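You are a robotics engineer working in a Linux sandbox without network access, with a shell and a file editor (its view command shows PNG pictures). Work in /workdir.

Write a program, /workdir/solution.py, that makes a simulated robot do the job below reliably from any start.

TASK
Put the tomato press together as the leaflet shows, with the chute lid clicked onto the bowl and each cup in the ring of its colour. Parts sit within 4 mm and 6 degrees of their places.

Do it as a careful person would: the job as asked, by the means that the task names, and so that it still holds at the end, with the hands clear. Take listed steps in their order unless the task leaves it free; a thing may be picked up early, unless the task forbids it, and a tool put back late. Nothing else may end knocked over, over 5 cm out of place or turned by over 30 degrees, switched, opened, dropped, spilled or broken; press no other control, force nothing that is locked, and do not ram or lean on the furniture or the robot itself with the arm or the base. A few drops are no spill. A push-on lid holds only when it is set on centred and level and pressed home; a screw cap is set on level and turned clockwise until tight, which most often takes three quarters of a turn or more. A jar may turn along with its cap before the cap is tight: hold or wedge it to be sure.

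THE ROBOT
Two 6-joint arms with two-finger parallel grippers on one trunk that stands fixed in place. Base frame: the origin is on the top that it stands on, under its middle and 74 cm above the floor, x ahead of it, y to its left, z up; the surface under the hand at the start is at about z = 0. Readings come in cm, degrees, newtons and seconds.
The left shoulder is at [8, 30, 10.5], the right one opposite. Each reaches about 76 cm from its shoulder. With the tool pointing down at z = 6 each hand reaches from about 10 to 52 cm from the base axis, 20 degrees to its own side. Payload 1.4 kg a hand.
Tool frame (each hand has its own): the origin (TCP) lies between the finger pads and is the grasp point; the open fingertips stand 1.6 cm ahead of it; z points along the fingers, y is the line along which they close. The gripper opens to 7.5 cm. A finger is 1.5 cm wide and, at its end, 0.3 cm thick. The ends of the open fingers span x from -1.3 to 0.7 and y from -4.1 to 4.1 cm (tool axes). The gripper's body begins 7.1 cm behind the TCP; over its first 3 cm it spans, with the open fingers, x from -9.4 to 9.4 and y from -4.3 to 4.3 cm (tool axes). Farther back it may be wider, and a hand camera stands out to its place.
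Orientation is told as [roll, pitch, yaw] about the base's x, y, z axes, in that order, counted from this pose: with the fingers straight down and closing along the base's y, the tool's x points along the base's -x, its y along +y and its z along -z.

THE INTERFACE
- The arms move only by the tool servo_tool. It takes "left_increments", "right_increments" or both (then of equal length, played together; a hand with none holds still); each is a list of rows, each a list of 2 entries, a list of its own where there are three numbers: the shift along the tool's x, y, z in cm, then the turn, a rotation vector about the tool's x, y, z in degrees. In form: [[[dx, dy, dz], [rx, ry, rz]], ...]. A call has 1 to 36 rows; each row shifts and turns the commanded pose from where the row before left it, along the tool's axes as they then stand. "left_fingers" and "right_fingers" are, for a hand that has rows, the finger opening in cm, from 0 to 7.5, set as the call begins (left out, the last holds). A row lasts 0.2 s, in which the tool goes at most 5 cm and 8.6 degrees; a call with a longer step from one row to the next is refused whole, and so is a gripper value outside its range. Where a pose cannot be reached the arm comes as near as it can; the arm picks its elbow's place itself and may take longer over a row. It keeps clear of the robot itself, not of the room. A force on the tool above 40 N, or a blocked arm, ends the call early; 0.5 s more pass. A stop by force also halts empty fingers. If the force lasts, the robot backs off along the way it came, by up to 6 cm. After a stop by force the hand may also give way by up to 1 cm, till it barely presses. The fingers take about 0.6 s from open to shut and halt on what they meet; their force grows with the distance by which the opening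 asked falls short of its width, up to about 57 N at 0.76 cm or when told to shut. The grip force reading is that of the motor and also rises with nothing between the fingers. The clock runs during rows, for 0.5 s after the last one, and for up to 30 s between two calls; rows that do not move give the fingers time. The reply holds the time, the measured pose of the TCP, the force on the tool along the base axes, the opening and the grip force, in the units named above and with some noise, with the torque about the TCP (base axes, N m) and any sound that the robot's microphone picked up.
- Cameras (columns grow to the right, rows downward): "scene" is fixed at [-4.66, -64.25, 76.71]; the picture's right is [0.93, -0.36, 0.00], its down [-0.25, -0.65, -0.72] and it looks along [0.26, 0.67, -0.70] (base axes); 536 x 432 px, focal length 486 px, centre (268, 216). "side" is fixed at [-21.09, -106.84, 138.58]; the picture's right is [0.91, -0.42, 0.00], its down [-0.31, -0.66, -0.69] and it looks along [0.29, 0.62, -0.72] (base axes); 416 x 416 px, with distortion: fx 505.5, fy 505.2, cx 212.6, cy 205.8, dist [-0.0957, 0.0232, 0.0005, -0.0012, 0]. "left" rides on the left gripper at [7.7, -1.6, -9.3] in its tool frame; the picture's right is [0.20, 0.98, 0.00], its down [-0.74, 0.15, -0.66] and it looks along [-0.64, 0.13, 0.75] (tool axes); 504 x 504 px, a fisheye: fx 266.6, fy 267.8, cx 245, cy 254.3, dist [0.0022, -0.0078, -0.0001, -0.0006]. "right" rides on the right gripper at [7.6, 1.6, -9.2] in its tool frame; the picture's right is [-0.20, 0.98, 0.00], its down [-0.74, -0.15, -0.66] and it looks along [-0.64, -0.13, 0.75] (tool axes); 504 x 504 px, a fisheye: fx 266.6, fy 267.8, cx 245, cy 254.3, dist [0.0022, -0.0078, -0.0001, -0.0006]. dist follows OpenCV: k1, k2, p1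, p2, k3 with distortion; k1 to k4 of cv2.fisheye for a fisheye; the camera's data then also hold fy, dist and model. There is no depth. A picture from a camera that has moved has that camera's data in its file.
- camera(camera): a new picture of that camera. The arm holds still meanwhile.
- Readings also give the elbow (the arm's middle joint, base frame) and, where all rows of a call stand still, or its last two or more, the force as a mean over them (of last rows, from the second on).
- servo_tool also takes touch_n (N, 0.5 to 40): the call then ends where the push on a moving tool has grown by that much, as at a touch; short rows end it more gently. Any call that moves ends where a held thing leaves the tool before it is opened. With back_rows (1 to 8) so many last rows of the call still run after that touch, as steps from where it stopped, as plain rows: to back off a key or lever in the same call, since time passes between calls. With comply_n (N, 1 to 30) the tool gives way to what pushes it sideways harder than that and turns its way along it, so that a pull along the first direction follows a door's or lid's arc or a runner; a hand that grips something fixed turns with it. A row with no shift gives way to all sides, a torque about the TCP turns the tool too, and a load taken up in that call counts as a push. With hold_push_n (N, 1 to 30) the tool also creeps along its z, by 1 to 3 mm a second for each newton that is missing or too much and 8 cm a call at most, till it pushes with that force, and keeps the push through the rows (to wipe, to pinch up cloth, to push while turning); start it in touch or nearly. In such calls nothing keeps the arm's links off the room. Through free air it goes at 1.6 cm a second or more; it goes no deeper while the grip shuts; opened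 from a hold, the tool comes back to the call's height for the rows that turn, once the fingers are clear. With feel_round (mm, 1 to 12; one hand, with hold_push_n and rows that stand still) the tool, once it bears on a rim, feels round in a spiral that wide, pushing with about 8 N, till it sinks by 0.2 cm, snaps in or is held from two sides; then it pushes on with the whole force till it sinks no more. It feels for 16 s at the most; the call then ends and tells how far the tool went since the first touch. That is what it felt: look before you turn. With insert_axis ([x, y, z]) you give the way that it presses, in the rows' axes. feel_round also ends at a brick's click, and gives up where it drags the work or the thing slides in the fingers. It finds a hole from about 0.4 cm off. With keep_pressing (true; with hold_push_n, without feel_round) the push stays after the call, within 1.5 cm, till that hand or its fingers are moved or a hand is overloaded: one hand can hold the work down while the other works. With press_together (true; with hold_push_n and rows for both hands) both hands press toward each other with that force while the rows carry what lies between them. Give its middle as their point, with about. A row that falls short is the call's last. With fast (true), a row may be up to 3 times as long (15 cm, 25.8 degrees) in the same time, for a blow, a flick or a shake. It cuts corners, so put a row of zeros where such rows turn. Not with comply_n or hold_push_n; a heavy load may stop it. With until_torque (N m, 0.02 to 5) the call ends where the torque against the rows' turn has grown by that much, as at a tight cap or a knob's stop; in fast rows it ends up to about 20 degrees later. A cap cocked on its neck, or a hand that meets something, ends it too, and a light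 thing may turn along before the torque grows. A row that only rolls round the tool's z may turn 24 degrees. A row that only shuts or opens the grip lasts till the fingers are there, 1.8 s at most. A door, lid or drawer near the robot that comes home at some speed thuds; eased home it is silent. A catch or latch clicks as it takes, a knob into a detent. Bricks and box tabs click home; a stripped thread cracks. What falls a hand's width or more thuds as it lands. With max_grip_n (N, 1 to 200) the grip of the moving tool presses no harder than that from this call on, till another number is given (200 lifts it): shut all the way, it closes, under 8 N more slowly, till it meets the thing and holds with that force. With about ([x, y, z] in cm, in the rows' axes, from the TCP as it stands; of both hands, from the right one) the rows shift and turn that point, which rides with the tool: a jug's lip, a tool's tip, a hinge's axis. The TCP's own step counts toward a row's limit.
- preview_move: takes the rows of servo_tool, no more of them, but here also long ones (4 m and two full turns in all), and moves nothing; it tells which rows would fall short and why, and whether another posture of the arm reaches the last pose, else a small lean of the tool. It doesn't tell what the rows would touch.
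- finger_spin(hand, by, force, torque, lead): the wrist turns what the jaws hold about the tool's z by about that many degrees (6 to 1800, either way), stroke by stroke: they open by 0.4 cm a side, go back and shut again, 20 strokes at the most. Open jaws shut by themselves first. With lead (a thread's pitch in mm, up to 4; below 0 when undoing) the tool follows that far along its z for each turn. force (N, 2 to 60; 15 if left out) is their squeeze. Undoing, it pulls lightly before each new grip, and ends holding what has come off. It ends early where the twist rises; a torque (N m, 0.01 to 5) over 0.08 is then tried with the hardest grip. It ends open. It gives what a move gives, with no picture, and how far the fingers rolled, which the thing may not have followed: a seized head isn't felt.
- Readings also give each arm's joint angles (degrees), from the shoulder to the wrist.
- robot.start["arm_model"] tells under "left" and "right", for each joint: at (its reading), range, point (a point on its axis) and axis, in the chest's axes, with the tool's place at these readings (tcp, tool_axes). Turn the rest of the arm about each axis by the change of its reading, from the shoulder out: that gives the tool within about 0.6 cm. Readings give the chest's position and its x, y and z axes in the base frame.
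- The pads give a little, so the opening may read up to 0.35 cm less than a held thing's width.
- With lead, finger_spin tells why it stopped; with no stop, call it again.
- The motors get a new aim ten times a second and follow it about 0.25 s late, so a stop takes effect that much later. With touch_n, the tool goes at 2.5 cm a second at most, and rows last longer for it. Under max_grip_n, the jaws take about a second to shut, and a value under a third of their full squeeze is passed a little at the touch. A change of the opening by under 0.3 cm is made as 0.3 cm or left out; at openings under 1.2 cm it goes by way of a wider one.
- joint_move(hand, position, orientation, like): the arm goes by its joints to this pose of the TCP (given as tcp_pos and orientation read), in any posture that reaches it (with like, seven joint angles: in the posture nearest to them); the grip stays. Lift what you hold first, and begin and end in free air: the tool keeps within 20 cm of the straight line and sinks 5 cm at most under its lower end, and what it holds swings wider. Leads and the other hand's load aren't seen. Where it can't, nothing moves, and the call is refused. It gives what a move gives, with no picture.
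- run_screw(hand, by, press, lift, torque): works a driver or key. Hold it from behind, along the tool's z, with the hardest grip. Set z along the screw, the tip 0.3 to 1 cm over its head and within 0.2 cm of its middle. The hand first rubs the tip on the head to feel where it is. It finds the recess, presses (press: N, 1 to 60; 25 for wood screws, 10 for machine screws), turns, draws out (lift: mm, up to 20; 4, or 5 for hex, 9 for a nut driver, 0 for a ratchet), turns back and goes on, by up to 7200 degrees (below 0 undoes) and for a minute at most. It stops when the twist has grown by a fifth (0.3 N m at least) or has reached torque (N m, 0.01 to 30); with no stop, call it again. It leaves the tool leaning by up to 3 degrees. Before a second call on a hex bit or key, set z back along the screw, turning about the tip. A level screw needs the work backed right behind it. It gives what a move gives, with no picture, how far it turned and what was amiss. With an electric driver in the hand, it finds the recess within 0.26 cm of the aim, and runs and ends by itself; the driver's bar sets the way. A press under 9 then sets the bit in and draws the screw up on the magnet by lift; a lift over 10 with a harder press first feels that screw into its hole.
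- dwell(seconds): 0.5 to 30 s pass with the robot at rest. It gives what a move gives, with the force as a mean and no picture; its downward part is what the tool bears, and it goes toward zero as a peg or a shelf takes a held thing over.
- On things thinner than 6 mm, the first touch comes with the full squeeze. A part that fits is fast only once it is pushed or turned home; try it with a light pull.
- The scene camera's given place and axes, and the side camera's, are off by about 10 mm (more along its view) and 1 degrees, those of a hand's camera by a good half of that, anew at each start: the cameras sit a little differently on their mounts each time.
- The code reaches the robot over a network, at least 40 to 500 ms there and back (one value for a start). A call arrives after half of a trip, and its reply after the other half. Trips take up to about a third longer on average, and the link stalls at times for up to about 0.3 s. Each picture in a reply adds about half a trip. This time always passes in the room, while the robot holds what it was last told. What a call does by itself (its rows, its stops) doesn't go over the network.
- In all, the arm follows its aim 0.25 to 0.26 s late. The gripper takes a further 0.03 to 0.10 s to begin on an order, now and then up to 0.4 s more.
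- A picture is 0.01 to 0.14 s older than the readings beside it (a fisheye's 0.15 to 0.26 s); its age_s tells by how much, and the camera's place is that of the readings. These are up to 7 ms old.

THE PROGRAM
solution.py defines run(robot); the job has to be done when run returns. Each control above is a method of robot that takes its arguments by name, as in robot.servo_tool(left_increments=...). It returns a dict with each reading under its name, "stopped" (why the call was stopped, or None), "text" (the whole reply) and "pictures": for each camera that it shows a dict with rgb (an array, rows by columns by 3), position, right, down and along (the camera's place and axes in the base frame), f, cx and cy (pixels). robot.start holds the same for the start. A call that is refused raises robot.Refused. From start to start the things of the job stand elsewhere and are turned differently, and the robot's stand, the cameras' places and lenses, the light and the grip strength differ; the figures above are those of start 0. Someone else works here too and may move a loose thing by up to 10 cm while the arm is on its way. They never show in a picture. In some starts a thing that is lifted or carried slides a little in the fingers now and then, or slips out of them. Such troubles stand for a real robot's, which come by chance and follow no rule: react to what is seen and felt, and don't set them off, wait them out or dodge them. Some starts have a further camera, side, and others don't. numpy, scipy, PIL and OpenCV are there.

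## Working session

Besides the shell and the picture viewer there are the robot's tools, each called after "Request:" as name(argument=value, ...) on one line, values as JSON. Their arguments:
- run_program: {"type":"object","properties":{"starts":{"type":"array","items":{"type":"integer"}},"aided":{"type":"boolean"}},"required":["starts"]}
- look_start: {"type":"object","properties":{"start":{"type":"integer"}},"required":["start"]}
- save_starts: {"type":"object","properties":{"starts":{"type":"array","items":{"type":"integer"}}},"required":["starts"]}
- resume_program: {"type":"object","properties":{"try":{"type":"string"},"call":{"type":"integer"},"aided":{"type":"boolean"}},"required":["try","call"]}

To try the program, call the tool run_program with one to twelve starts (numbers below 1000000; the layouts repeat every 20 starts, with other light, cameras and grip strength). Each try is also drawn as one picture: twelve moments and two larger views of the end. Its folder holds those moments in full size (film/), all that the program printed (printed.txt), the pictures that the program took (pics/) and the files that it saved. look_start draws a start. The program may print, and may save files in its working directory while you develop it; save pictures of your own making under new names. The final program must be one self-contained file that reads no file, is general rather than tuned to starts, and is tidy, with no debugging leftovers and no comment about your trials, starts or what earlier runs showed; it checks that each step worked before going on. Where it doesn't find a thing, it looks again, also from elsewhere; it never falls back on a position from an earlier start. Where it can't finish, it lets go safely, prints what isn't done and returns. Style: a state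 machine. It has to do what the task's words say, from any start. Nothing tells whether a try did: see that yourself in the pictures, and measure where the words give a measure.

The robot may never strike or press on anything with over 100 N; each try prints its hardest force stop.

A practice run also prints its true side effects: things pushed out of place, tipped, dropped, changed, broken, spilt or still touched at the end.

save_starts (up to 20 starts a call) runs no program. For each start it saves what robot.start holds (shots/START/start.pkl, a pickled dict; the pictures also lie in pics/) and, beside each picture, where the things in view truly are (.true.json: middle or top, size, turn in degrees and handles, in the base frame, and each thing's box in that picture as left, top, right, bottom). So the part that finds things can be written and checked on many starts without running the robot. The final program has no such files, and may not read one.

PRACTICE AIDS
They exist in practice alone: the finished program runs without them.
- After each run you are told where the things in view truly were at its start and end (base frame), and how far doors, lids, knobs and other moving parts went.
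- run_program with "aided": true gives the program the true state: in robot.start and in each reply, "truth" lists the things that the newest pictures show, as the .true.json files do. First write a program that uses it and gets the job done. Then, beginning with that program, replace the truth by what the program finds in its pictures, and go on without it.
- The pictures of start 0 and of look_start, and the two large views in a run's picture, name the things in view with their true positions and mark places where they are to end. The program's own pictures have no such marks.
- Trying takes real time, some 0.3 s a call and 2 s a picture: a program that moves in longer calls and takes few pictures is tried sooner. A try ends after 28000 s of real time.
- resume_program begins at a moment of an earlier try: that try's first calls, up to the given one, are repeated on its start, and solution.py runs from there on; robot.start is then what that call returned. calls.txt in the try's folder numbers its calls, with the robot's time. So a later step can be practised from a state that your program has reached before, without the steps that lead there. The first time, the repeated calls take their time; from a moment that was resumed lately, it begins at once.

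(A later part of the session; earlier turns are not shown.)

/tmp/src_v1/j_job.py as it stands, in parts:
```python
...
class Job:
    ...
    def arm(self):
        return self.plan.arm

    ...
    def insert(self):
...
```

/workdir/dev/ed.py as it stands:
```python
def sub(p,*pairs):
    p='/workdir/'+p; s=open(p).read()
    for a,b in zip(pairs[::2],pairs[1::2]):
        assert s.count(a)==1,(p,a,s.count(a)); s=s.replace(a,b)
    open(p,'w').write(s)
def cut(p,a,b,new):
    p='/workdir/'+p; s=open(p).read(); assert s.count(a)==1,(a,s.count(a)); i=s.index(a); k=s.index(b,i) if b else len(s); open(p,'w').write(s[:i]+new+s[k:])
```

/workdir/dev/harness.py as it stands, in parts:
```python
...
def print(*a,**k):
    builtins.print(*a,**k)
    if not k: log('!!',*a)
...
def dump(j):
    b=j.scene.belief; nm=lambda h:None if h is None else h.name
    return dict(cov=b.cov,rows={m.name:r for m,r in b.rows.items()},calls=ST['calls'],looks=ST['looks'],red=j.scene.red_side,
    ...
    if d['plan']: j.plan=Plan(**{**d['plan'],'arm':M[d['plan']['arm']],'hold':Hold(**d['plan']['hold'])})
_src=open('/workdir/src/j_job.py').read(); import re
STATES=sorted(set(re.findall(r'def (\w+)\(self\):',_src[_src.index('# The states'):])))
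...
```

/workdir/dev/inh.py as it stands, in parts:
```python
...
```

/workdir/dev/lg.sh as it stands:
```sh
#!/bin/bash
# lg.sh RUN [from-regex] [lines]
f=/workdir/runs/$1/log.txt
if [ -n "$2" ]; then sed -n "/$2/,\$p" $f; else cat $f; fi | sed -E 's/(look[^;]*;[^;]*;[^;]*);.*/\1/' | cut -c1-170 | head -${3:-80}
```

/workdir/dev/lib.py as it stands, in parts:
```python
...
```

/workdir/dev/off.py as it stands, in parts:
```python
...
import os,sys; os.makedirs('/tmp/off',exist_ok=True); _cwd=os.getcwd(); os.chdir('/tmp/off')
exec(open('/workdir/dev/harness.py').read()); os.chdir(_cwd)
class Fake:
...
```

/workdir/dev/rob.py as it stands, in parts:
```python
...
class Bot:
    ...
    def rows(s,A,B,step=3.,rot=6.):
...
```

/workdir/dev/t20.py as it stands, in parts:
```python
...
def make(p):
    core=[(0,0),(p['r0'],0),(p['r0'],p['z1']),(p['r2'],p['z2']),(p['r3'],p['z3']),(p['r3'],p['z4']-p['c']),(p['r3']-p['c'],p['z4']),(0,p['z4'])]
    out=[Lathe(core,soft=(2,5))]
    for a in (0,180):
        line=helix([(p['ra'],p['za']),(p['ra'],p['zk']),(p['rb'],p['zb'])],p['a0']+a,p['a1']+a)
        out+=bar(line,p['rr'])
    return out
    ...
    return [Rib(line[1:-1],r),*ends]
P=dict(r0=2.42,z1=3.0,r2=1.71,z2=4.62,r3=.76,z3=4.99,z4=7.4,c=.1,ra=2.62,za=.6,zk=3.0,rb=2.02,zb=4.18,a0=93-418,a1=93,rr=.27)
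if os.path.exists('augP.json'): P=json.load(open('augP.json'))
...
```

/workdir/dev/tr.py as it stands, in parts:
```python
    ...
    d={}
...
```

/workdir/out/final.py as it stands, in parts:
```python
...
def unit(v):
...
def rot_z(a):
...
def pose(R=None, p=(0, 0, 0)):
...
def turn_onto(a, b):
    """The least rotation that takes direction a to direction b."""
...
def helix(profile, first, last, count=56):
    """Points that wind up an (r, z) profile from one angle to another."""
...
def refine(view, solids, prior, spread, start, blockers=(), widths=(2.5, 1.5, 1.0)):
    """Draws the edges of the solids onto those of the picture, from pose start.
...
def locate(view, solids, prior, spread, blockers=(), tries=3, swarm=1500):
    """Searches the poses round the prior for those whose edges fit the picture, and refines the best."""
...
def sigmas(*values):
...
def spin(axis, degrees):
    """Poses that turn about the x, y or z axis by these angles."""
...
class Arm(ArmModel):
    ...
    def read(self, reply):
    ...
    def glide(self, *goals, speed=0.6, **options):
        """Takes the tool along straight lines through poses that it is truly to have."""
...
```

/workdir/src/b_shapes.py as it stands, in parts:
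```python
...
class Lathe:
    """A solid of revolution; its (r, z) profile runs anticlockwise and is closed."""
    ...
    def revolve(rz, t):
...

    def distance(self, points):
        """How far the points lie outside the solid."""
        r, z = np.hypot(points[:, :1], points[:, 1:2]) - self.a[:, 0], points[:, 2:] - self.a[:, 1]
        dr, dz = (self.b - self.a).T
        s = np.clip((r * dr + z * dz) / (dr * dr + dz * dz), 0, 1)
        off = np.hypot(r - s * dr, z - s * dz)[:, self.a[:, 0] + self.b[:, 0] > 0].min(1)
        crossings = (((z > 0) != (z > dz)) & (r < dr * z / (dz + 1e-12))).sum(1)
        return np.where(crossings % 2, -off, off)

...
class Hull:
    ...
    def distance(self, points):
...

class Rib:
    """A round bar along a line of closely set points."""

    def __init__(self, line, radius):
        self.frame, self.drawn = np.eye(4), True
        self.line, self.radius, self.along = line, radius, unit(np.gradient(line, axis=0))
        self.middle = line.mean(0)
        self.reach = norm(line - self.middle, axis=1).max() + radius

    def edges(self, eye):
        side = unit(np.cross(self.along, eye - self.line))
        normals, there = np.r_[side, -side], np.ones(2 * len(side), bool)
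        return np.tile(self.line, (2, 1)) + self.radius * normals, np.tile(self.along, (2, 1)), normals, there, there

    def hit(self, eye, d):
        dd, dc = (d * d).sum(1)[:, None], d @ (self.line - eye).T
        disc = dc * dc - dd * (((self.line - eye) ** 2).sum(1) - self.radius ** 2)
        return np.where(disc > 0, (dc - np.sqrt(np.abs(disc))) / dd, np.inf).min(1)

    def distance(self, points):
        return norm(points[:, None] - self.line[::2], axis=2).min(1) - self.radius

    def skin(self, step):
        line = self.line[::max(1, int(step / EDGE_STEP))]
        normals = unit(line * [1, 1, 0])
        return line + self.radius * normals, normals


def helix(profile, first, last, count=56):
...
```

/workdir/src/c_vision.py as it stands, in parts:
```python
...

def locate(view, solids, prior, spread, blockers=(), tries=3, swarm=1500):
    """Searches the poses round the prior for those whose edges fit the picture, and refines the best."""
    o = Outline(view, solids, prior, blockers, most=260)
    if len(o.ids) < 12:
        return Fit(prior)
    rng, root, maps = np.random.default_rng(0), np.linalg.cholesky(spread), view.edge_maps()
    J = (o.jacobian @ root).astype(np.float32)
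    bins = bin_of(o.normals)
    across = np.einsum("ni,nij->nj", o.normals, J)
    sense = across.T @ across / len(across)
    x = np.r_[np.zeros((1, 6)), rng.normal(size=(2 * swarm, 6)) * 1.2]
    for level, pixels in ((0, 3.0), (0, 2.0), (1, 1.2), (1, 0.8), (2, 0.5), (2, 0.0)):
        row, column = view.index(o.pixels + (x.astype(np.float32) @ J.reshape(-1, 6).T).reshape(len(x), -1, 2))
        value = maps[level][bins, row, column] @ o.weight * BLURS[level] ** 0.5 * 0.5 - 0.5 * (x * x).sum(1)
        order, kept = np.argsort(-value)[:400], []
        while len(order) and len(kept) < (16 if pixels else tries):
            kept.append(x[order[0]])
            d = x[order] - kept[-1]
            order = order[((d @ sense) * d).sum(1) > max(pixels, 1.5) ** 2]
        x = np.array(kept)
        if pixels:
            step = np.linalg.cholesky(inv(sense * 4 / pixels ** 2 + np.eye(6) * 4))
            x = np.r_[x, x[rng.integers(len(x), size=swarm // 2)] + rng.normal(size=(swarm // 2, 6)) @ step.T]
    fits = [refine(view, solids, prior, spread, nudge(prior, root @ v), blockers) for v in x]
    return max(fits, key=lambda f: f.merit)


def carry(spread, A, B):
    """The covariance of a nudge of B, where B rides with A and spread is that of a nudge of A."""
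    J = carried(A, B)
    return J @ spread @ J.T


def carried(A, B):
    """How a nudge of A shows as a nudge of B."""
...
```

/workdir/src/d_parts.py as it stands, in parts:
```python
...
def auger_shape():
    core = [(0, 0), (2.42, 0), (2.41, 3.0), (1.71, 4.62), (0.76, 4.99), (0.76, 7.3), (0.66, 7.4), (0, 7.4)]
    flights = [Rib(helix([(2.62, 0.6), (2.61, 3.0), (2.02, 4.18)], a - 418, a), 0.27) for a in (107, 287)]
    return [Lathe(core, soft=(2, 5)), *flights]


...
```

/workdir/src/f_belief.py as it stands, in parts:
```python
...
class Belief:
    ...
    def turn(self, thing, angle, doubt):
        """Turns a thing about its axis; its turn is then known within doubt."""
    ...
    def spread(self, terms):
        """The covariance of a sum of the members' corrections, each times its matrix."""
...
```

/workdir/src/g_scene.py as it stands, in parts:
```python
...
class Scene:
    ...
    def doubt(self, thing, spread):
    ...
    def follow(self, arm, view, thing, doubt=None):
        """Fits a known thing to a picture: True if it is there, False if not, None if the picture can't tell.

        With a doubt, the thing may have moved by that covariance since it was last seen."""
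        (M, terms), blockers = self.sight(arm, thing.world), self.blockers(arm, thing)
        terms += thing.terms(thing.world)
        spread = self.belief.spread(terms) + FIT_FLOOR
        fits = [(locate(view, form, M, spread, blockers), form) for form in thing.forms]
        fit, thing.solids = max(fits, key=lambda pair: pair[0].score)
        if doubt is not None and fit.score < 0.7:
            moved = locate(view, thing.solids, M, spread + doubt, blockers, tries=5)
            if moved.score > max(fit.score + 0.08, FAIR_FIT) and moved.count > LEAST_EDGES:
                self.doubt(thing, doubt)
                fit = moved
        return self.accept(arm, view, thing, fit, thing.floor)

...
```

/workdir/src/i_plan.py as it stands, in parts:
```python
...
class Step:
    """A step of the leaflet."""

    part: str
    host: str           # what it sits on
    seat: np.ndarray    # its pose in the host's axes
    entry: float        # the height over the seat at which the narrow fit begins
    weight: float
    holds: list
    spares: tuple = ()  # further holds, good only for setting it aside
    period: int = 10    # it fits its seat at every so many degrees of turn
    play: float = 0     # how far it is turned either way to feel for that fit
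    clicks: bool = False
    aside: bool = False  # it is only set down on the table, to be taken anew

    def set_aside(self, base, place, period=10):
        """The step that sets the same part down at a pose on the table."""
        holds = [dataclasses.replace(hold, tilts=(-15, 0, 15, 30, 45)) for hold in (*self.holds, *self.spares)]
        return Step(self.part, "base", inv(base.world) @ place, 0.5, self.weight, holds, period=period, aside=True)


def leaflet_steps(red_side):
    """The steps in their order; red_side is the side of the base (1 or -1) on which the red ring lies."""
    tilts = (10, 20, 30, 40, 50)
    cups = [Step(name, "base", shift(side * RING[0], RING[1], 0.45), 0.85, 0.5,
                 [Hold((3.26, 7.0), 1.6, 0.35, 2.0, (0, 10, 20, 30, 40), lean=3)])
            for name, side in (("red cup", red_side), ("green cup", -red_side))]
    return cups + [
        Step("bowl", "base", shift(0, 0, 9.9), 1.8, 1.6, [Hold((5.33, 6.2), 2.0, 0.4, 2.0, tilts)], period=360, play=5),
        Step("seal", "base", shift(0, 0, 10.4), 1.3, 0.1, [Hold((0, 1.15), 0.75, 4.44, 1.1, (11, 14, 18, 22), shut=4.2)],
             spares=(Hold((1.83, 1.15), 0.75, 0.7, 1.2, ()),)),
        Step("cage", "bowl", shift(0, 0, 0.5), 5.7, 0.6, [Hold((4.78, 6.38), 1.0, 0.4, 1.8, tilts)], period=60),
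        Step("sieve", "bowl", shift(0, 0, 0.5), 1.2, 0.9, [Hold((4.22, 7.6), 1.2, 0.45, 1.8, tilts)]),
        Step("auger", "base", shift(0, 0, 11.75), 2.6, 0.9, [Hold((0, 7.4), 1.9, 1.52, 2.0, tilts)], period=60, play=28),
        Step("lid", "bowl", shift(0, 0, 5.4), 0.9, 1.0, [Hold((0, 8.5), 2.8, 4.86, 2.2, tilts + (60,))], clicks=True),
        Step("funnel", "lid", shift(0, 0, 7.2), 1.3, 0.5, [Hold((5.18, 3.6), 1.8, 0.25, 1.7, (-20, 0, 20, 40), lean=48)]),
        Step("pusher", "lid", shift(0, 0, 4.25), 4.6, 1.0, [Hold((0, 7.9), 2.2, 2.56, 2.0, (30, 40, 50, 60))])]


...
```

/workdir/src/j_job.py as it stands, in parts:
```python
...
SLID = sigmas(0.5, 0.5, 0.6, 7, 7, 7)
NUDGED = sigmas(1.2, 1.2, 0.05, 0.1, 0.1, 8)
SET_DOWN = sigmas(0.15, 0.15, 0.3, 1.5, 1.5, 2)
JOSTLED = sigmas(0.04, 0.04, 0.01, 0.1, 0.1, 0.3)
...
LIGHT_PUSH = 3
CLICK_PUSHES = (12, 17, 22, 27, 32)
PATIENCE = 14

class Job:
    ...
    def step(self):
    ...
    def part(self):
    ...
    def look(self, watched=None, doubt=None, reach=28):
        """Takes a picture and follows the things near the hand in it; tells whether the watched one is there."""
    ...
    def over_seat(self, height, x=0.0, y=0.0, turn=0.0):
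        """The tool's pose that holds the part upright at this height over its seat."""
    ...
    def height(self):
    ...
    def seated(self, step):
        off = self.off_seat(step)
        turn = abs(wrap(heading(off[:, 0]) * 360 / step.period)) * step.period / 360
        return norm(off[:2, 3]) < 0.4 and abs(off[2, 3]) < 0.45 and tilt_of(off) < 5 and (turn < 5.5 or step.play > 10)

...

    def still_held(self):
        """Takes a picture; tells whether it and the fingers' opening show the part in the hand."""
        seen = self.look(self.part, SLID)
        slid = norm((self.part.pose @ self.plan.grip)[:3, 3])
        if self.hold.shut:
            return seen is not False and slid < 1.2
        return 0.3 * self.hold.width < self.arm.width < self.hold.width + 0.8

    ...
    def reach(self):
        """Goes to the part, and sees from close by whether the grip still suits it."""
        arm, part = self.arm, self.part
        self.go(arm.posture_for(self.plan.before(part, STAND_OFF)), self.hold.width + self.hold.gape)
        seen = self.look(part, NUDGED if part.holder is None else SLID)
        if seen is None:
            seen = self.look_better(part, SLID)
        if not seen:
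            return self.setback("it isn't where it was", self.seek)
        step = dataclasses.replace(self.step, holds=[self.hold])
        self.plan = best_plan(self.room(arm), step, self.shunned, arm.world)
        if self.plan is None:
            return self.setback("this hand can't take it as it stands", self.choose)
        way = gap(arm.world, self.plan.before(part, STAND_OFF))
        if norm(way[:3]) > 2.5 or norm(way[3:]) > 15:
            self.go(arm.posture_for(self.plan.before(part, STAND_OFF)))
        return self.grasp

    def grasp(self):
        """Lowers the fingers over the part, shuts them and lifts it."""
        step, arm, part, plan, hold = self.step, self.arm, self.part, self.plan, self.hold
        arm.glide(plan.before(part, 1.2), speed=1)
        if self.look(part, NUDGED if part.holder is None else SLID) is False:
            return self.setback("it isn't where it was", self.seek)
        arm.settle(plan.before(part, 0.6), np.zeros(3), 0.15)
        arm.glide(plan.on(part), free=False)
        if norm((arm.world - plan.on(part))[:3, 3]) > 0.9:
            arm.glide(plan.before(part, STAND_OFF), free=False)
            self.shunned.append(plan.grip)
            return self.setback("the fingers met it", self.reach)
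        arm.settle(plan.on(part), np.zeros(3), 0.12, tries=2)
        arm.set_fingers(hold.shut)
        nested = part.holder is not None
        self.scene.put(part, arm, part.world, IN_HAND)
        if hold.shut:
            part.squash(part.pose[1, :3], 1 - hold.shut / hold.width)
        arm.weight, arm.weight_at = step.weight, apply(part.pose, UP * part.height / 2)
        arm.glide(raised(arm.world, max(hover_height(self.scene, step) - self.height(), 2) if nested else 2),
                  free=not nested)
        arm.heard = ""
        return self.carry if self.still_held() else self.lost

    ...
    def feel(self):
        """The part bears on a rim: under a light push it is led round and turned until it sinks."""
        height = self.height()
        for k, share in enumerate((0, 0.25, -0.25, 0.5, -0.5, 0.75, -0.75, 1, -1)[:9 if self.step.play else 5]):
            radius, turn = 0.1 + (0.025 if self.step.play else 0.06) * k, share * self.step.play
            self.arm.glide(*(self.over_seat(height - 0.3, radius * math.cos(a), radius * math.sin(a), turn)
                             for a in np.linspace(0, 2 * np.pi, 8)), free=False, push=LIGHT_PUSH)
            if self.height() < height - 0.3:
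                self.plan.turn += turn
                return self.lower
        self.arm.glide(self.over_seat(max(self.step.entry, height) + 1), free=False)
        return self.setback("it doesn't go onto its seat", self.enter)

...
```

View /workdir/out/a.png

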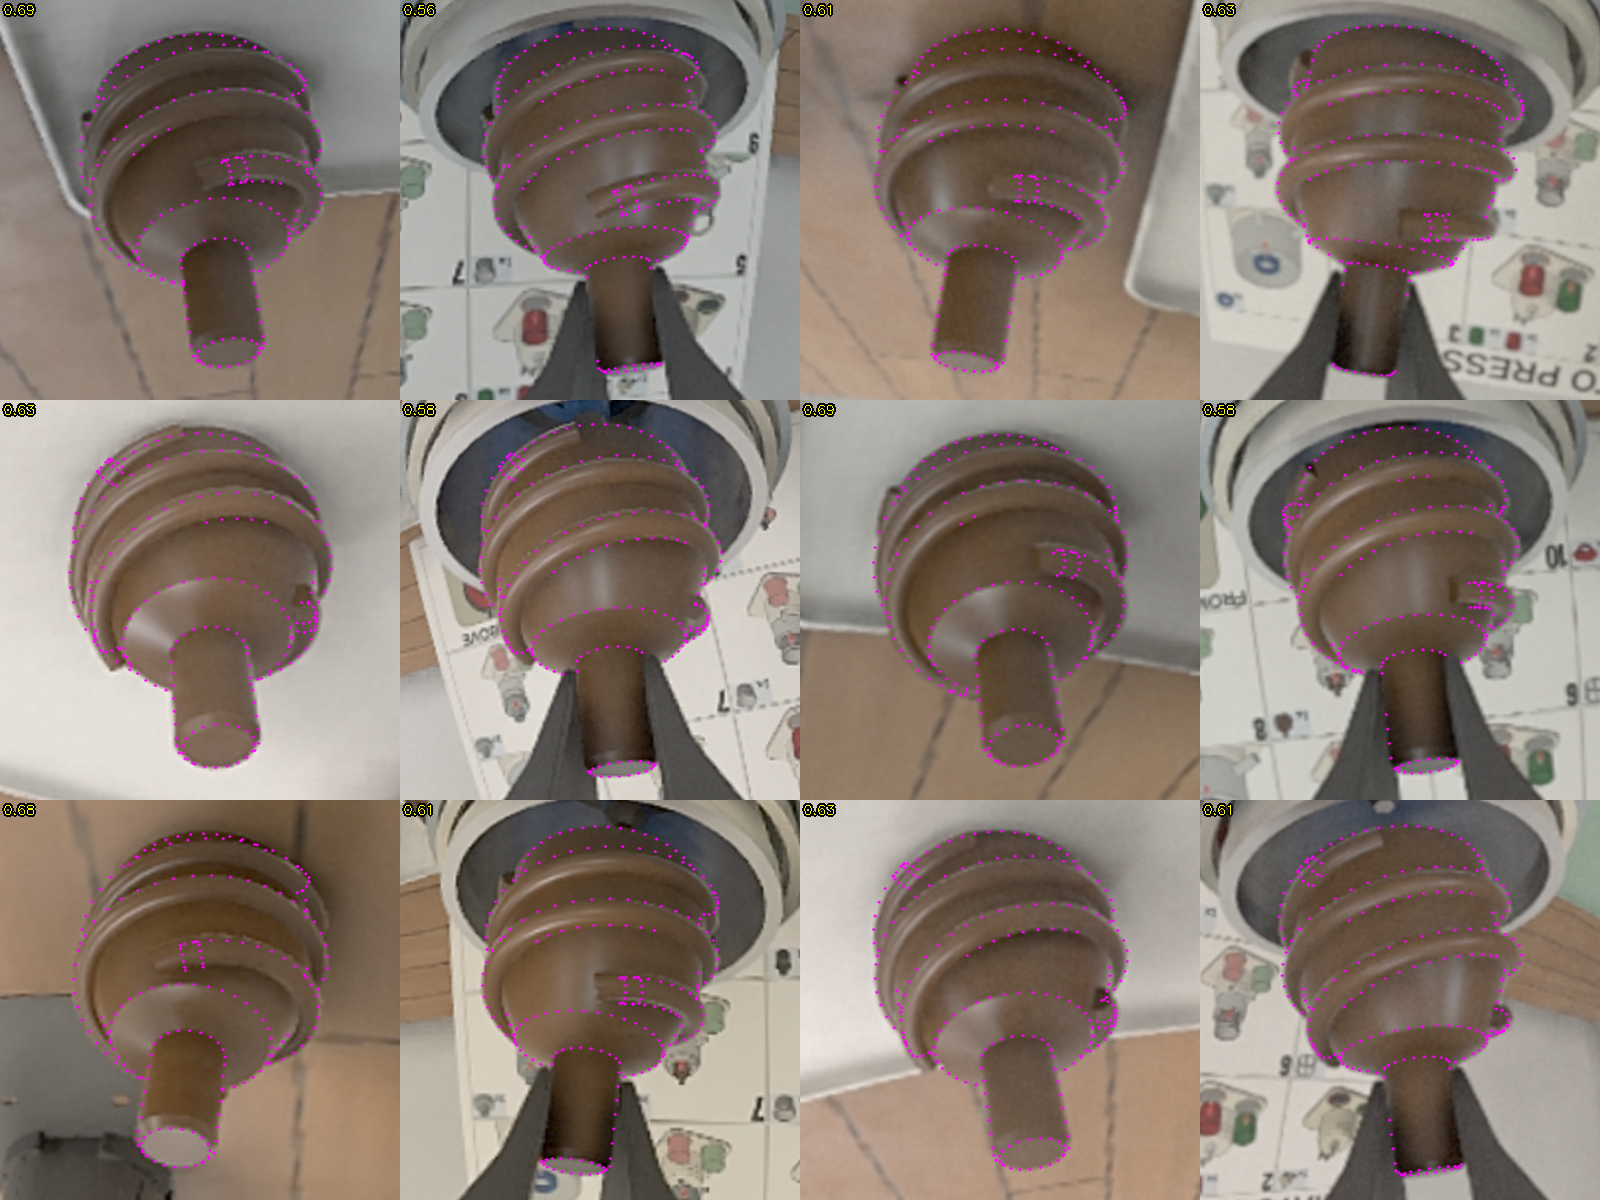

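```bash
cd /workdir/dev; cat > /tmp/e2.py <<'EOF'
import sys; sys.path.insert(0,'/workdir/dev')
from ed import *
cut('src/b_shapes.py','class Rib:','    def distance(self, points):\n        return norm(points[:, None] - self.line','''class Rib:
    """A round bar with flat ends, along a line of closely set points."""

    def __init__(self, line, radius):
        self.frame, self.drawn = np.eye(4), True
        self.line, self.radius, self.along = line, radius, unit(np.gradient(line, axis=0))
        self.middle = line.mean(0)
        self.reach = norm(line - self.middle, axis=1).max() + radius
        circle = Lathe.revolve([[1, 0]], np.linspace(0, 2 * np.pi, 12, endpoint=False))
        self.end_faces = np.repeat([-self.along[0], self.along[-1]], len(circle), 0)
        self.end_sides = np.concatenate([circle @ turn_onto(UP, a).T for a in self.along[[0, -1]]])
        self.end_points = np.repeat(line[[0, -1]], len(circle), 0) + radius * self.end_sides

    def edges(self, eye):
        side, there = unit(np.cross(self.along, eye - self.line)), np.ones(len(self.line), bool)
        out = [(self.line + self.radius * normals, self.along, normals, there, there) for normals in (side, -side)]
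        f0, f1 = ((n * (eye - self.end_points)).sum(1) > 0 for n in (self.end_sides, self.end_faces))
        out.append((self.end_points, np.cross(self.end_faces, self.end_sides), unit(self.end_sides + self.end_faces),
                    f0 | f1, f0 != f1))
        return [np.concatenate(x) for x in zip(*out)]

    def hit(self, eye, d):
        centres = self.line[1:-1] - eye
        dd, dc = (d * d).sum(1)[:, None], d @ centres.T
        disc = dc * dc - dd * ((centres ** 2).sum(1) - self.radius ** 2)
        return np.where(disc > 0, (dc - np.sqrt(np.abs(disc))) / dd, np.inf).min(1)

''')
EOF
python /tmp/e2.py; sed -i "s/out+=bar(line,p\['rr'\])/out.append(Rib(line,p['rr']))/; s/za=.6,zk=3.0,rb=2.02,zb=4.18,a0=93-418,a1=93/za=.3,zk=3.0,rb=1.96,zb=4.3,a0=-360,a1=108/" t20.py
cat > t21.py <<'EOF'
exec(open('t20.py').read().split("if __name__")[0])
from multiprocessing import Pool
V=[v for v in V if v['st']!='check' and v['st']!='enter']
def prior(v): t=.25 if v['tilt']==0 else 1.5; return sigmas(.25,.25,.25,t,t,.6)
def one(a):
    k,p,M=a; v=V[k]; f=refine(v['view'],make(p),v['M'],prior(v),M,v['blockers'],widths=(1.2,1.0)); return f.score,f.pose
S=make(P); Ms=[locate(v['view'],S,v['M'],prior(v),v['blockers']).pose for v in V]
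pool=Pool(2)
def ev(p): r=pool.map(one,[(k,p,M) for k,M in enumerate(Ms)]); return np.mean([x[0] for x in r]),[x[1] for x in r]
best,Ms=ev(P); print(best,len(V))
for it,sc in enumerate((1,1,.6,.5,.3)):
    for k in P:
        if k in('z4',): continue
        st=sc*(2.5 if k in('a0','a1') else .05 if k[0] in 'rc' else .08)
        for s in (1,-1):
            moved=False
            while True:
                q={**P,k:round(P[k]+s*st,3)}; v,M2=ev(q)
                if v>best+3e-4: best,P,Ms,moved=v,q,M2,True
                else: break
            if moved: break
    print(round(best,4),P,flush=True); json.dump(P,open('augP.json','w'))
EOF
OMP_NUM_THREADS=1 OPENBLAS_NUM_THREADS=1 timeout 560 python t21.py
```

```text
0.615836271360803 36
0.69 {'r0': 2.57, 'z1': 2.84, 'r2': 1.71, 'z2': 4.62, 'r3': 0.76, 'z3': 4.99, 'z4': 7.4, 'c': 0.1, 'ra': 2.62, 'za': 0.46, 'zk': 3.24, 'rb': 2.01, 'zb': 4.22, 'a0': -360, 'a1': 108, 'rr': 0.27}
0.6952 {'r0': 2.57, 'z1': 2.76, 'r2': 1.71, 'z2': 4.62, 'r3': 0.76, 'z3': 4.99, 'z4': 7.4, 'c': 0.1, 'ra': 2.57, 'za': 0.46, 'zk': 3.16, 'rb': 2.01, 'zb': 4.22, 'a0': -360, 'a1': 108, 'rr': 0.27}
0.699 {'r0': 2.54, 'z1': 2.808, 'r2': 1.68, 'z2': 4.62, 'r3': 0.76, 'z3': 4.99, 'z4': 7.4, 'c': 0.13, 'ra': 2.57, 'za': 0.46, 'zk': 3.16, 'rb': 2.01, 'zb': 4.22, 'a0': -360, 'a1': 108, 'rr': 0.27}
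0.7007 {'r0': 2.565, 'z1': 2.888, 'r2': 1.68, 'z2': 4.62, 'r3': 0.76, 'z3': 4.99, 'z4': 7.4, 'c': 0.13, 'ra': 2.57, 'za': 0.46, 'zk': 3.16, 'rb': 2.01, 'zb': 4.22, 'a0': -360, 'a1': 108, 'rr': 0.27}
0.7026 {'r0': 2.55, 'z1': 2.888, 'r2': 1.68, 'z2': 4.62, 'r3': 0.76, 'z3': 4.99, 'z4': 7.4, 'c': 0.13, 'ra': 2.57, 'za': 0.46, 'zk': 3.16, 'rb': 2.01, 'zb': 4.22, 'a0': -360, 'a1': 108, 'rr': 0.285}
```

```bash
cd /workdir/dev; cat > /tmp/e3.py <<'EOF'
import sys; sys.path.insert(0,'/workdir/dev')
from ed import *
cut('src/d_parts.py','    core = [(0, 0), (2.42','    return [Lathe(core','''    core = [(0, 0), (2.55, 0), (2.55, 2.89), (1.68, 4.62), (0.76, 4.99), (0.76, 7.27), (0.63, 7.4), (0, 7.4)]
    flights = [Rib(helix([(2.57, 0.46), (2.57, 3.16), (2.01, 4.22)], a, a + 468), 0.285) for a in (0, 180)]
''')
EOF
python /tmp/e3.py; cat > t22.py <<'EOF'
exec(open('t20.py').read().split("if __name__")[0])
S=auger_shape(); rows={}
for v in V:
    t=.25 if v['tilt']==0 else 2; out=[]
    for off in (-15,15):
        f=locate(v['view'],S,v['M']@pose(rot_z(off)),sigmas(.2,.2,.2,t,t,15),v['blockers'],tries=5); g=gap(v['M'],f.pose); out.append(f'{g[5]:.0f}')
    sd=np.sqrt(inv(f.info+inv(sigmas(.2,.2,.2,t,t,15)))[5,5])
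    rows.setdefault(v['run'],[]).append(f"{v['st'][:3]} {f.score:.2f} {'/'.join(out)} ±{sd:.1f}")
for k,r in rows.items(): print(k[-7:],' | '.join(r))
EOF
python t22.py
```

```text
_start2 rea 0.72 0/1 ±1.0 | gra 0.73 1/1 ±1.0 | gra 0.69 -2/-0 ±0.7 | car 0.67 1/1 ±0.7 | ent 0.60 2/2 ±1.3 | che 0.61 -0/-0 ±1.2
_start0 rea 0.77 1/1 ±0.8 | gra 0.75 0/0 ±0.6 | gra 0.67 2/15 ±0.8 | car 0.66 -0/-0 ±0.7 | ent 0.73 -0/0 ±0.8 | che 0.71 -15/19 ±9.1
_start1 rea 0.63 -2/9 ±0.6 | gra 0.64 -0/-0 ±0.7 | gra 0.60 -0/0 ±0.7 | car 0.70 -0/0 ±0.7 | ent 0.65 4/4 ±0.7 | che 0.68 -20/15 ±15.0
start10 rea 0.81 -0/-0 ±0.8 | gra 0.80 -0/-0 ±0.8 | gra 0.72 -0/0 ±0.6 | car 0.71 -0/0 ±0.5 | ent 0.69 1/1 ±1.1 | che 0.75 -1/-1 ±1.0
start16 rea 0.77 -1/-1 ±0.8 | gra 0.78 -1/-1 ±0.7 | gra 0.65 -1/-0 ±0.7 | car 0.64 0/0 ±0.7 | ent 0.61 -10/0 ±1.0 | che 0.77 -0/6 ±4.9
_start3 rea 0.76 2/2 ±1.1 | gra 0.74 3/3 ±0.8 | gra 0.65 -0/-0 ±0.6 | car 0.66 -1/4 ±0.7 | ent 0.67 -7/5 ±0.6 | che 0.74 -10/5 ±4.7
_start4 rea 0.77 0/0 ±0.8 | gra 0.71 -0/0 ±0.7 | gra 0.74 -1/-1 ±0.6 | car 0.73 -1/-1 ±0.7 | ent 0.68 0/-0 ±1.6 | che 0.70 0/27 ±3.1
_start5 rea 0.71 -1/-1 ±0.7 | gra 0.67 -1/-1 ±0.6 | gra 0.63 -1/-0 ±0.6 | car 0.69 -1/-1 ±0.6 | ent 0.56 -1/10 ±0.8 | che 0.70 -20/30 ±3.1
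_start7 rea 0.67 0/12 ±1.0 | gra 0.66 0/0 ±0.6 | gra 0.68 -1/-1 ±0.6 | car 0.72 -0/-1 ±0.8 | ent 0.63 0/6 ±0.9 | che 0.80 -15/29 ±6.2
```

```bash
cd /workdir; dev/lg.sh 014_start1 '^carry.*pusher' 24 | cut -c1-150; python - <<'EOF'
import json
for l in open('/workdir/runs/014_start1/lags.jsonl'):
    d=json.loads(l)
    if 231<=d['c']<=246: print(d['c'],[round(x,1) for x in d['short']],[round(x,1) for x in d['lag']],[round(x,1) for x in d['q']])
EOF
```

```text
carry #230 pusher 640s
    move#231 r n35 err -0.14 0.03 0.24 dq 0.2 F [2.8, 5.1, 5.8] w 2.46
  look58#232 r True pusher 0.82/113 d0.01 a0.0; funnel 0.78/216 d0.42 a0.3; lid 0.79/68 d0.08 a0.2
     inhand 0.14 -0.01 -0.09 -0.46 -1.01 -0.09 | off seat 0.41 0.03 6.96 tilt 0.3 yaw 40.0
     truth -0.20 -0.18 30.70 [26.8, 34.7] tilt 0 yaw -33.0 | est -0.16 -0.28 30.55 yaw -90
  plan right tilt 60 drop 0.3 cost 9.5
enter #232 pusher 653s
    move#233 r n4 err -0.26 -0.11 0.22 dq 0.6 F [2.1, 3.1, 3.1] w 2.46
  look59#234 r True pusher 0.78/112 d0.03 a0.1; funnel 0.79/174 d0.10 a0.2; lid 0.75/86 d0.07 a0.1
     inhand 0.13 -0.02 -0.09 -0.50 -0.96 -0.09 | off seat 0.10 0.20 5.68 tilt 0.5 yaw 40.2
     truth 0.20 -0.11 29.40 [25.4, 33.3] tilt 1 yaw -33.0 | est 0.17 -0.18 29.27 yaw -90
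    move#235 r n3 err -0.13 0.05 0.09 dq 0.2 F [-1.3, 0.5, 1.0] w 2.46
    move#236 r n2 err 0.00 0.02 -0.04 dq 0.1 F [-2.2, -3.3, -3.9] w 2.46
lower #236 pusher 661s
    move#237 r n6 err -0.07 0.02 0.19 dq 0.4 F [3.9, 5.2, 4.7] w 2.46 push 0
    move#238 r n10 err -0.06 0.12 0.09 dq 0.5 F [5.2, 5.6, 4.7] w 2.46 push 0
release #238 pusher 668s
    ## servo_tool {'right_fingers': 3.3600000000000003} right hand out of reach, approached as far as the arm can: row 1 (row 1: the arm can't take th
    fingers 3.36 -> 3.36 0.0
    move#240 r n7 err 0.14 0.03 1.20 dq 6.0 F [-5.3, -5.2, -6.2] w 3.36 push 0
check #240 pusher 671s
  look60#241 r True pusher 0.93/42 d0.29 a0.7; funnel 0.81/174 d0.22 a0.5; lid 0.77/70 d0.07 a0.1
     off seat -0.13 -0.15 -0.02 tilt 0.6 yaw 40.1
     truth 0.02 0.21 23.70 [19.7, 27.6] tilt 0 yaw -33.0 | est -0.03 0.13 23.56 yaw -90
231 [-0.2, 0.2, 0.2, -0.0, -0.2, -0.1] [-0.4, -1.7, 0.9, -1.9, 0.3, 0.6] [49.9, 15.5, 56.6, 48.6, 85.4, -2.0]
233 [-0.1, 0.6, -0.5, 0.1, 0.0, -0.1] [-0.4, -1.2, 0.3, -1.8, -0.7, -0.4] [49.5, 12.6, 64.0, 43.6, 85.0, -2.4]
235 [-0.2, 0.1, -0.0, 0.0, -0.1, 0.1] [-0.0, 1.0, 0.6, -1.8, 0.4, -0.0] [49.6, 12.9, 64.8, 42.9, 85.1, -2.4]
236 [-0.0, -0.1, 0.1, -0.1, 0.0, -0.0] [-0.3, 0.9, -0.5, -0.7, -0.5, 0.4] [49.5, 13.1, 64.7, 43.0, 85.0, -2.3]
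237 [-0.0, -0.0, 0.4, -0.3, 0.1, -0.0] [0.2, -1.5, 1.0, -2.1, 0.4, 0.1] [49.6, 11.3, 70.8, 38.5, 85.0, -2.3]
238 [-0.1, -0.2, 0.5, -0.4, 0.0, -0.1] [0.1, -1.8, 1.1, -2.2, 0.4, 0.3] [49.8, 9.3, 80.7, 30.8, 85.2, -2.2]
240 [0.2, -2.1, 6.0, -4.1, 0.3, 0.1] [-0.2, -0.9, 5.0, -2.9, -0.4, -0.2] [49.4, 15.1, 59.6, 46.5, 84.7, -2.5]
243 [-0.0, -0.0, -1.4, 2.9, -0.0, -0.3] [-0.3, 0.7, -2.2, 0.4, -0.3, -0.6] [49.0, -23.4, 92.1, 87.1, 89.7, 0.5]
245 [-0.3, -0.1, -0.4, -1.6, -0.5, -0.2] [-0.3, -0.3, 0.4, -2.1, -0.0, -0.6] [49.1, -26.9, 100.4, 86.6, 90.5, 0.2]
```

```bash
cd /workdir; grep -h "##" runs/014*/log.txt | sed -E 's/[0-9.]+/N/g' | cut -c1-150 | sort | uniq -c; grep -h "^end" runs/014*/log.txt; python dev/inh.py 014 | awk '{print}' | python -c "
import sys,re
for l in sys.stdin:
    g=[float(x) for x in l.split('inh')[1].split('|')[0].split()]; e=[float(x) for x in l.split('err')[1].split()[:3]]
    if (max(map(abs,g[:3]))>.4 or max(map(abs,g[3:]))>3 or max(map(abs,e[:2]))>.24) and 'auger' not in l: print(l,end='')
"; grep -c "^feel" runs/014*/log.txt | tr '\n' ' '; grep -h "^feel" runs/014*/log.txt | grep -v auger; grep -h -B1 "heard: snap" runs/014*/log.txt | grep move | cut -c1-100
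```

```text
      1     ## servo_tool {'right_fingers': N} right hand out of reach, approached as far as the arm can: row N (row N: the arm can't take that pose from this
      8     ## servo_tool {} heard: snap
      1     ## servo_tool {} right hand out of reach, approached as far as the arm can: row N (row N: joint N at its end (N is at the shoulder); short by N cm
      1     ## servo_tool {} stopped in row N (left hand): the held thing left the tool; the commanded pose is now the measured one
end 704s {'servo_tool': 469, 'nservo_tool': 172, 'rows': 1555, 'joint_move': 2, 'njoint_move': 2, 'camera': 102, 'ncamera': 66} cpu 89
end 679s {'servo_tool': 446, 'nservo_tool': 176, 'rows': 1445, 'joint_move': 2, 'njoint_move': 2, 'camera': 96, 'ncamera': 67} cpu 87
end 686s {'servo_tool': 442, 'nservo_tool': 160, 'rows': 1278, 'joint_move': 3, 'njoint_move': 2, 'camera': 94, 'ncamera': 65} cpu 93
end 748s {'servo_tool': 488, 'nservo_tool': 186, 'rows': 1504, 'joint_move': 3, 'njoint_move': 2, 'camera': 104, 'ncamera': 71} cpu 100
end 779s {'servo_tool': 526, 'nservo_tool': 181, 'rows': 1497, 'joint_move': 2, 'njoint_move': 2, 'camera': 108, 'ncamera': 72} cpu 97
end 809s {'servo_tool': 555, 'nservo_tool': 187, 'rows': 1590, 'joint_move': 5, 'njoint_move': 3, 'camera': 113, 'ncamera': 66} cpu 90
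end 810s {'servo_tool': 542, 'nservo_tool': 197, 'rows': 1794, 'joint_move': 3, 'njoint_move': 2, 'camera': 115, 'ncamera': 80} cpu 104
end 714s {'servo_tool': 480, 'nservo_tool': 166, 'rows': 1317, 'joint_move': 2, 'njoint_move': 2, 'camera': 102, 'ncamera': 62} cpu 81
start10 green cup   0.77/134 inh  0.02  0.08 -0.07   1.2   0.1  -0.0 | err  0.18 -0.26  0.07 tilt 0.2 true 0 dyaw 
start10 cage        0.68/504 inh -0.08  0.32  0.14   0.2  -0.7   3.1 | err  0.08 -0.18  0.01 tilt 0.2 true 1 dyaw 0
start16 bowl aside  0.81/234 inh -0.04  0.11  0.03   0.0   1.3  -1.2 | err -0.07 -0.36 -0.15 tilt 0.4 true 1 dyaw 
_start3 seal aside  0.71/93 inh -0.21  0.09  0.10  -1.0  -4.9  -0.1 | err  0.10  0.18 -0.20 tilt 0.1 true 1 dyaw 
_start3 lid         0.77/202 inh  0.17  0.03 -0.10   0.2  -0.4   0.1 | err -0.09 -0.25 -0.10 tilt 0.3 true 0 dyaw 
_start4 bowl        0.75/236 inh -0.00 -0.08  0.02   0.0  -0.8  -3.2 | err -0.08 -0.12 -0.07 tilt 0.3 true 0 dyaw -1
_start4 cage        0.69/501 inh  0.26 -0.06 -0.19  -0.3  -0.5  -3.9 | err -0.11 -0.11  0.04 tilt 0.2 true 0 dyaw 0
_start5 seal aside  0.79/84 inh -0.10  0.05  0.15  -5.4  -6.3   0.2 | err  0.11  0.26 -0.31 tilt 4.7 true 4 dyaw 
_start5 cage        0.71/492 inh  0.23 -0.09  0.09   0.0   0.0  -3.8 | err -0.09 -0.13  0.03 tilt 0.4 true 0 dyaw 0
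runs/014_start0/log.txt:1 runs/014_start1/log.txt:1 runs/014_start10/log.txt:1 runs/014_start16/log.txt:0 runs/014_start3/log.txt:2 runs/014_start4/log.txt:1 runs/014_start5/log.txt:1 runs/014_start7/log.txt:1     move#192 l n2 err -0.23 0.16 -0.26 dq 0.9 F [-2.1, 2.6, 13.0] w 4.78 push 17
    move#180 r n2 err -0.26 -0.03 -0.29 dq 1.0 F [-2.3, -1.0, 13.1] w 4.77 push 17
    move#213 r n2 err -0.20 -0.01 -0.22 dq 0.6 F [0.7, -2.7, 14.6] w 4.76 push 17
    move#203 l n2 err -0.13 0.02 -0.45 dq 0.7 F [-3.6, 0.9, 12.0] w 4.8 push 17
    move#203 l n2 err -0.10 0.23 -0.24 dq 0.6 F [0.3, -0.3, 11.9] w 4.78 push 17
    move#205 l n2 err -0.28 0.17 -0.50 dq 1.1 F [-2.6, -0.1, 11.0] w 4.79 push 17
    move#177 l n2 err -0.23 0.21 -0.32 dq 0.7 F [-1.8, 1.0, 11.8] w 4.82 push 17
```

```bash
cd /workdir/dev; cat > /tmp/e4.py <<'EOF'
import sys; sys.path.insert(0,'/workdir/dev')
from ed import *
sub('src/c_vision.py','''def locate(view, solids, prior, spread, blockers=(), tries=3, swarm=1500):
    """Searches the poses round the prior for those whose edges fit the picture, and refines the best."""''',
'''def locate(view, solids, prior, spread, blockers=(), tries=3, swarm=1500, turns=()):
    """Searches the poses round the prior for those whose edges fit the picture, and refines the best.

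    That one is also tried at these turns about its axis."""''',
'''    return max(fits, key=lambda f: f.merit)


def carry(spread, A, B):
    """The covariance of a nudge of B, where B rides with A and spread is that of a nudge of A."""
    J = carried(A, B)
    return J @ spread @ J.T
''','''    best = max(fits, key=lambda f: f.merit)
    fits = [refine(view, solids, prior, spread, best.pose @ spin(2, turn), blockers) for turn in turns]
    return max([best, *fits], key=lambda f: f.merit)
''')
sub('src/g_scene.py','''        fits = [(locate(view, form, M, spread, blockers), form) for form in thing.forms]
''','''        turns = (-24, -16, -8, 8, 16, 24) if thing.features and spread[5, 5] > 7 ** 2 else ()
        fits = [(locate(view, form, M, spread, blockers, turns=turns), form) for form in thing.forms]
''')
sub('src/j_job.py','''        seen = self.look(part, NUDGED if part.holder is None else SLID)
        if seen is None:''','''        if part.features:
            self.scene.doubt(part, TURNED)
        seen = self.look(part, NUDGED if part.holder is None else SLID)
        if seen is None:''','''SET_DOWN =''','''TURNED = sigmas(0, 0, 0, 0, 0, 15)
SET_DOWN =''')
cut('src/j_job.py','''        for k, share in enumerate((0, 0.25''','''        self.arm.glide(self.over_seat(max(self.step.entry''','''        for radius, turn in FEELING:
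            if turn and not self.step.play:
                break
            self.arm.glide(*(self.over_seat(height - 0.3, *circle(radius, a), turn * self.step.play)
                             for a in np.linspace(0, 360, 8)), free=False, push=LIGHT_PUSH)
            if self.height() < height - 0.3:
                self.plan.turn += (turn + 0.6 * np.sign(turn)) * self.step.play
                return self.lower
''')
sub('src/j_job.py','PATIENCE = 14','''FEELING = [(radius, 0) for radius in (0.1, 0.2, 0.3, 0.4)] + [(0.15, s * k) for k in (0.7, 1.4, 2.1, 2.8) for s in (1, -1)]
PATIENCE = 14''','*circle(radius, a), turn','*rot_z(a)[:2, 0] * radius, turn')
sub('src/i_plan.py','period=360, play=5','period=360, play=1.8','period=60, play=28','period=60, play=10','# how far it is turned either way to feel for that fit','# how far it can turn either way in that fit')
sub('src/j_job.py','(turn < 5.5 or step.play > 10)','(turn < 5.5 or not step.period % 60 == 0)')
EOF
python /tmp/e4.py; grep -n "def seated" -A5 ../src/j_job.py; cat > t22.py <<'EOF'
exec(open('t20.py').read().split("if __name__")[0])
S=auger_shape(); rows={}
for v in V:
    if v['st'] not in ('reach','grasp') or v['held']: continue
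    out=[]
    for off in (-30,-15,0,15,30):
        f=locate(v['view'],S,v['M']@pose(rot_z(off)),sigmas(.2,.2,.2,.4,.4,15),v['blockers'],turns=(-24,-16,-8,8,16,24)); g=gap(v['M'],f.pose); out.append(f'{g[5]:.0f}')
    rows.setdefault(v['run'],[]).append(f"{v['st'][:3]} {f.score:.2f} {'/'.join(out)}")
for k,r in rows.items(): print(k[-7:],' | '.join(r))
EOF
python t22.py
```

```text
129:    def seated(self, step):
130-        off = self.off_seat(step)
131-        turn = abs(wrap(heading(off[:, 0]) * 360 / step.period)) * step.period / 360
132-        return norm(off[:2, 3]) < 0.4 and abs(off[2, 3]) < 0.45 and tilt_of(off) < 5 and (turn < 5.5 or not step.period % 60 == 0)
133-
134-    def clicked(self):
_start2 rea 0.72 0/0/0/0/1 | gra 0.73 1/1/1/1/1
_start0 rea 0.75 1/1/1/1/12 | gra 0.74 0/0/0/0/10
_start1 rea 0.68 -8/-2/-1/-1/-1 | gra 0.64 0/-0/-0/-0/-0
start10 rea 0.81 -0/-0/-0/-0/-0 | gra 0.80 -0/-0/-0/-0/-0
start16 rea 0.77 -1/-1/-1/-1/-1 | gra 0.79 -1/-1/-1/-1/-1
_start3 rea 0.77 3/2/4/4/4 | gra 0.74 3/3/3/3/3
_start4 rea 0.78 -0/0/0/-0/0 | gra 0.72 -0/-0/-0/0/-0
_start5 rea 0.71 -1/-1/-1/-1/-1 | gra 0.67 -1/-1/-1/-1/-1
_start7 rea 0.66 -6/-5/0/11/12 | gra 0.67 0/0/0/0/0
```

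```bash
cd /workdir/dev; cat > /tmp/e5.py <<'EOF'
import sys; sys.path.insert(0,'/workdir/dev')
from ed import *
sub('src/j_job.py','(turn < 5.5 or not step.period % 60 == 0)','turn < 5.5',
'''                self.plan.turn += (turn + 0.6 * np.sign(turn)) * self.step.play
''','''                self.scene.belief.turn(self.part, -(turn + 0.6 * np.sign(turn)) * self.step.play, 2)
''','''        if part.features:
            self.scene.doubt(part, TURNED)
        seen = self.look(part, NUDGED if part.holder is None else SLID)
''','''        seen = self.still_there()
''','''if self.look(part, NUDGED if part.holder is None else SLID) is False:''','if self.still_there() is False:',
'''    def still_held(self):''','''    def still_there(self):
        """Takes a picture of the part where it stands, and finds its turn anew; tells whether it is there."""
        if self.part.features:
            self.scene.doubt(self.part, TURNED)
        return self.look(self.part, NUDGED if self.part.holder is None else SLID)

    def still_held(self):''')
EOF
python /tmp/e5.py; python -c "
exec(open('lib.py').read()); print('ok')"
```

```text
ok
```

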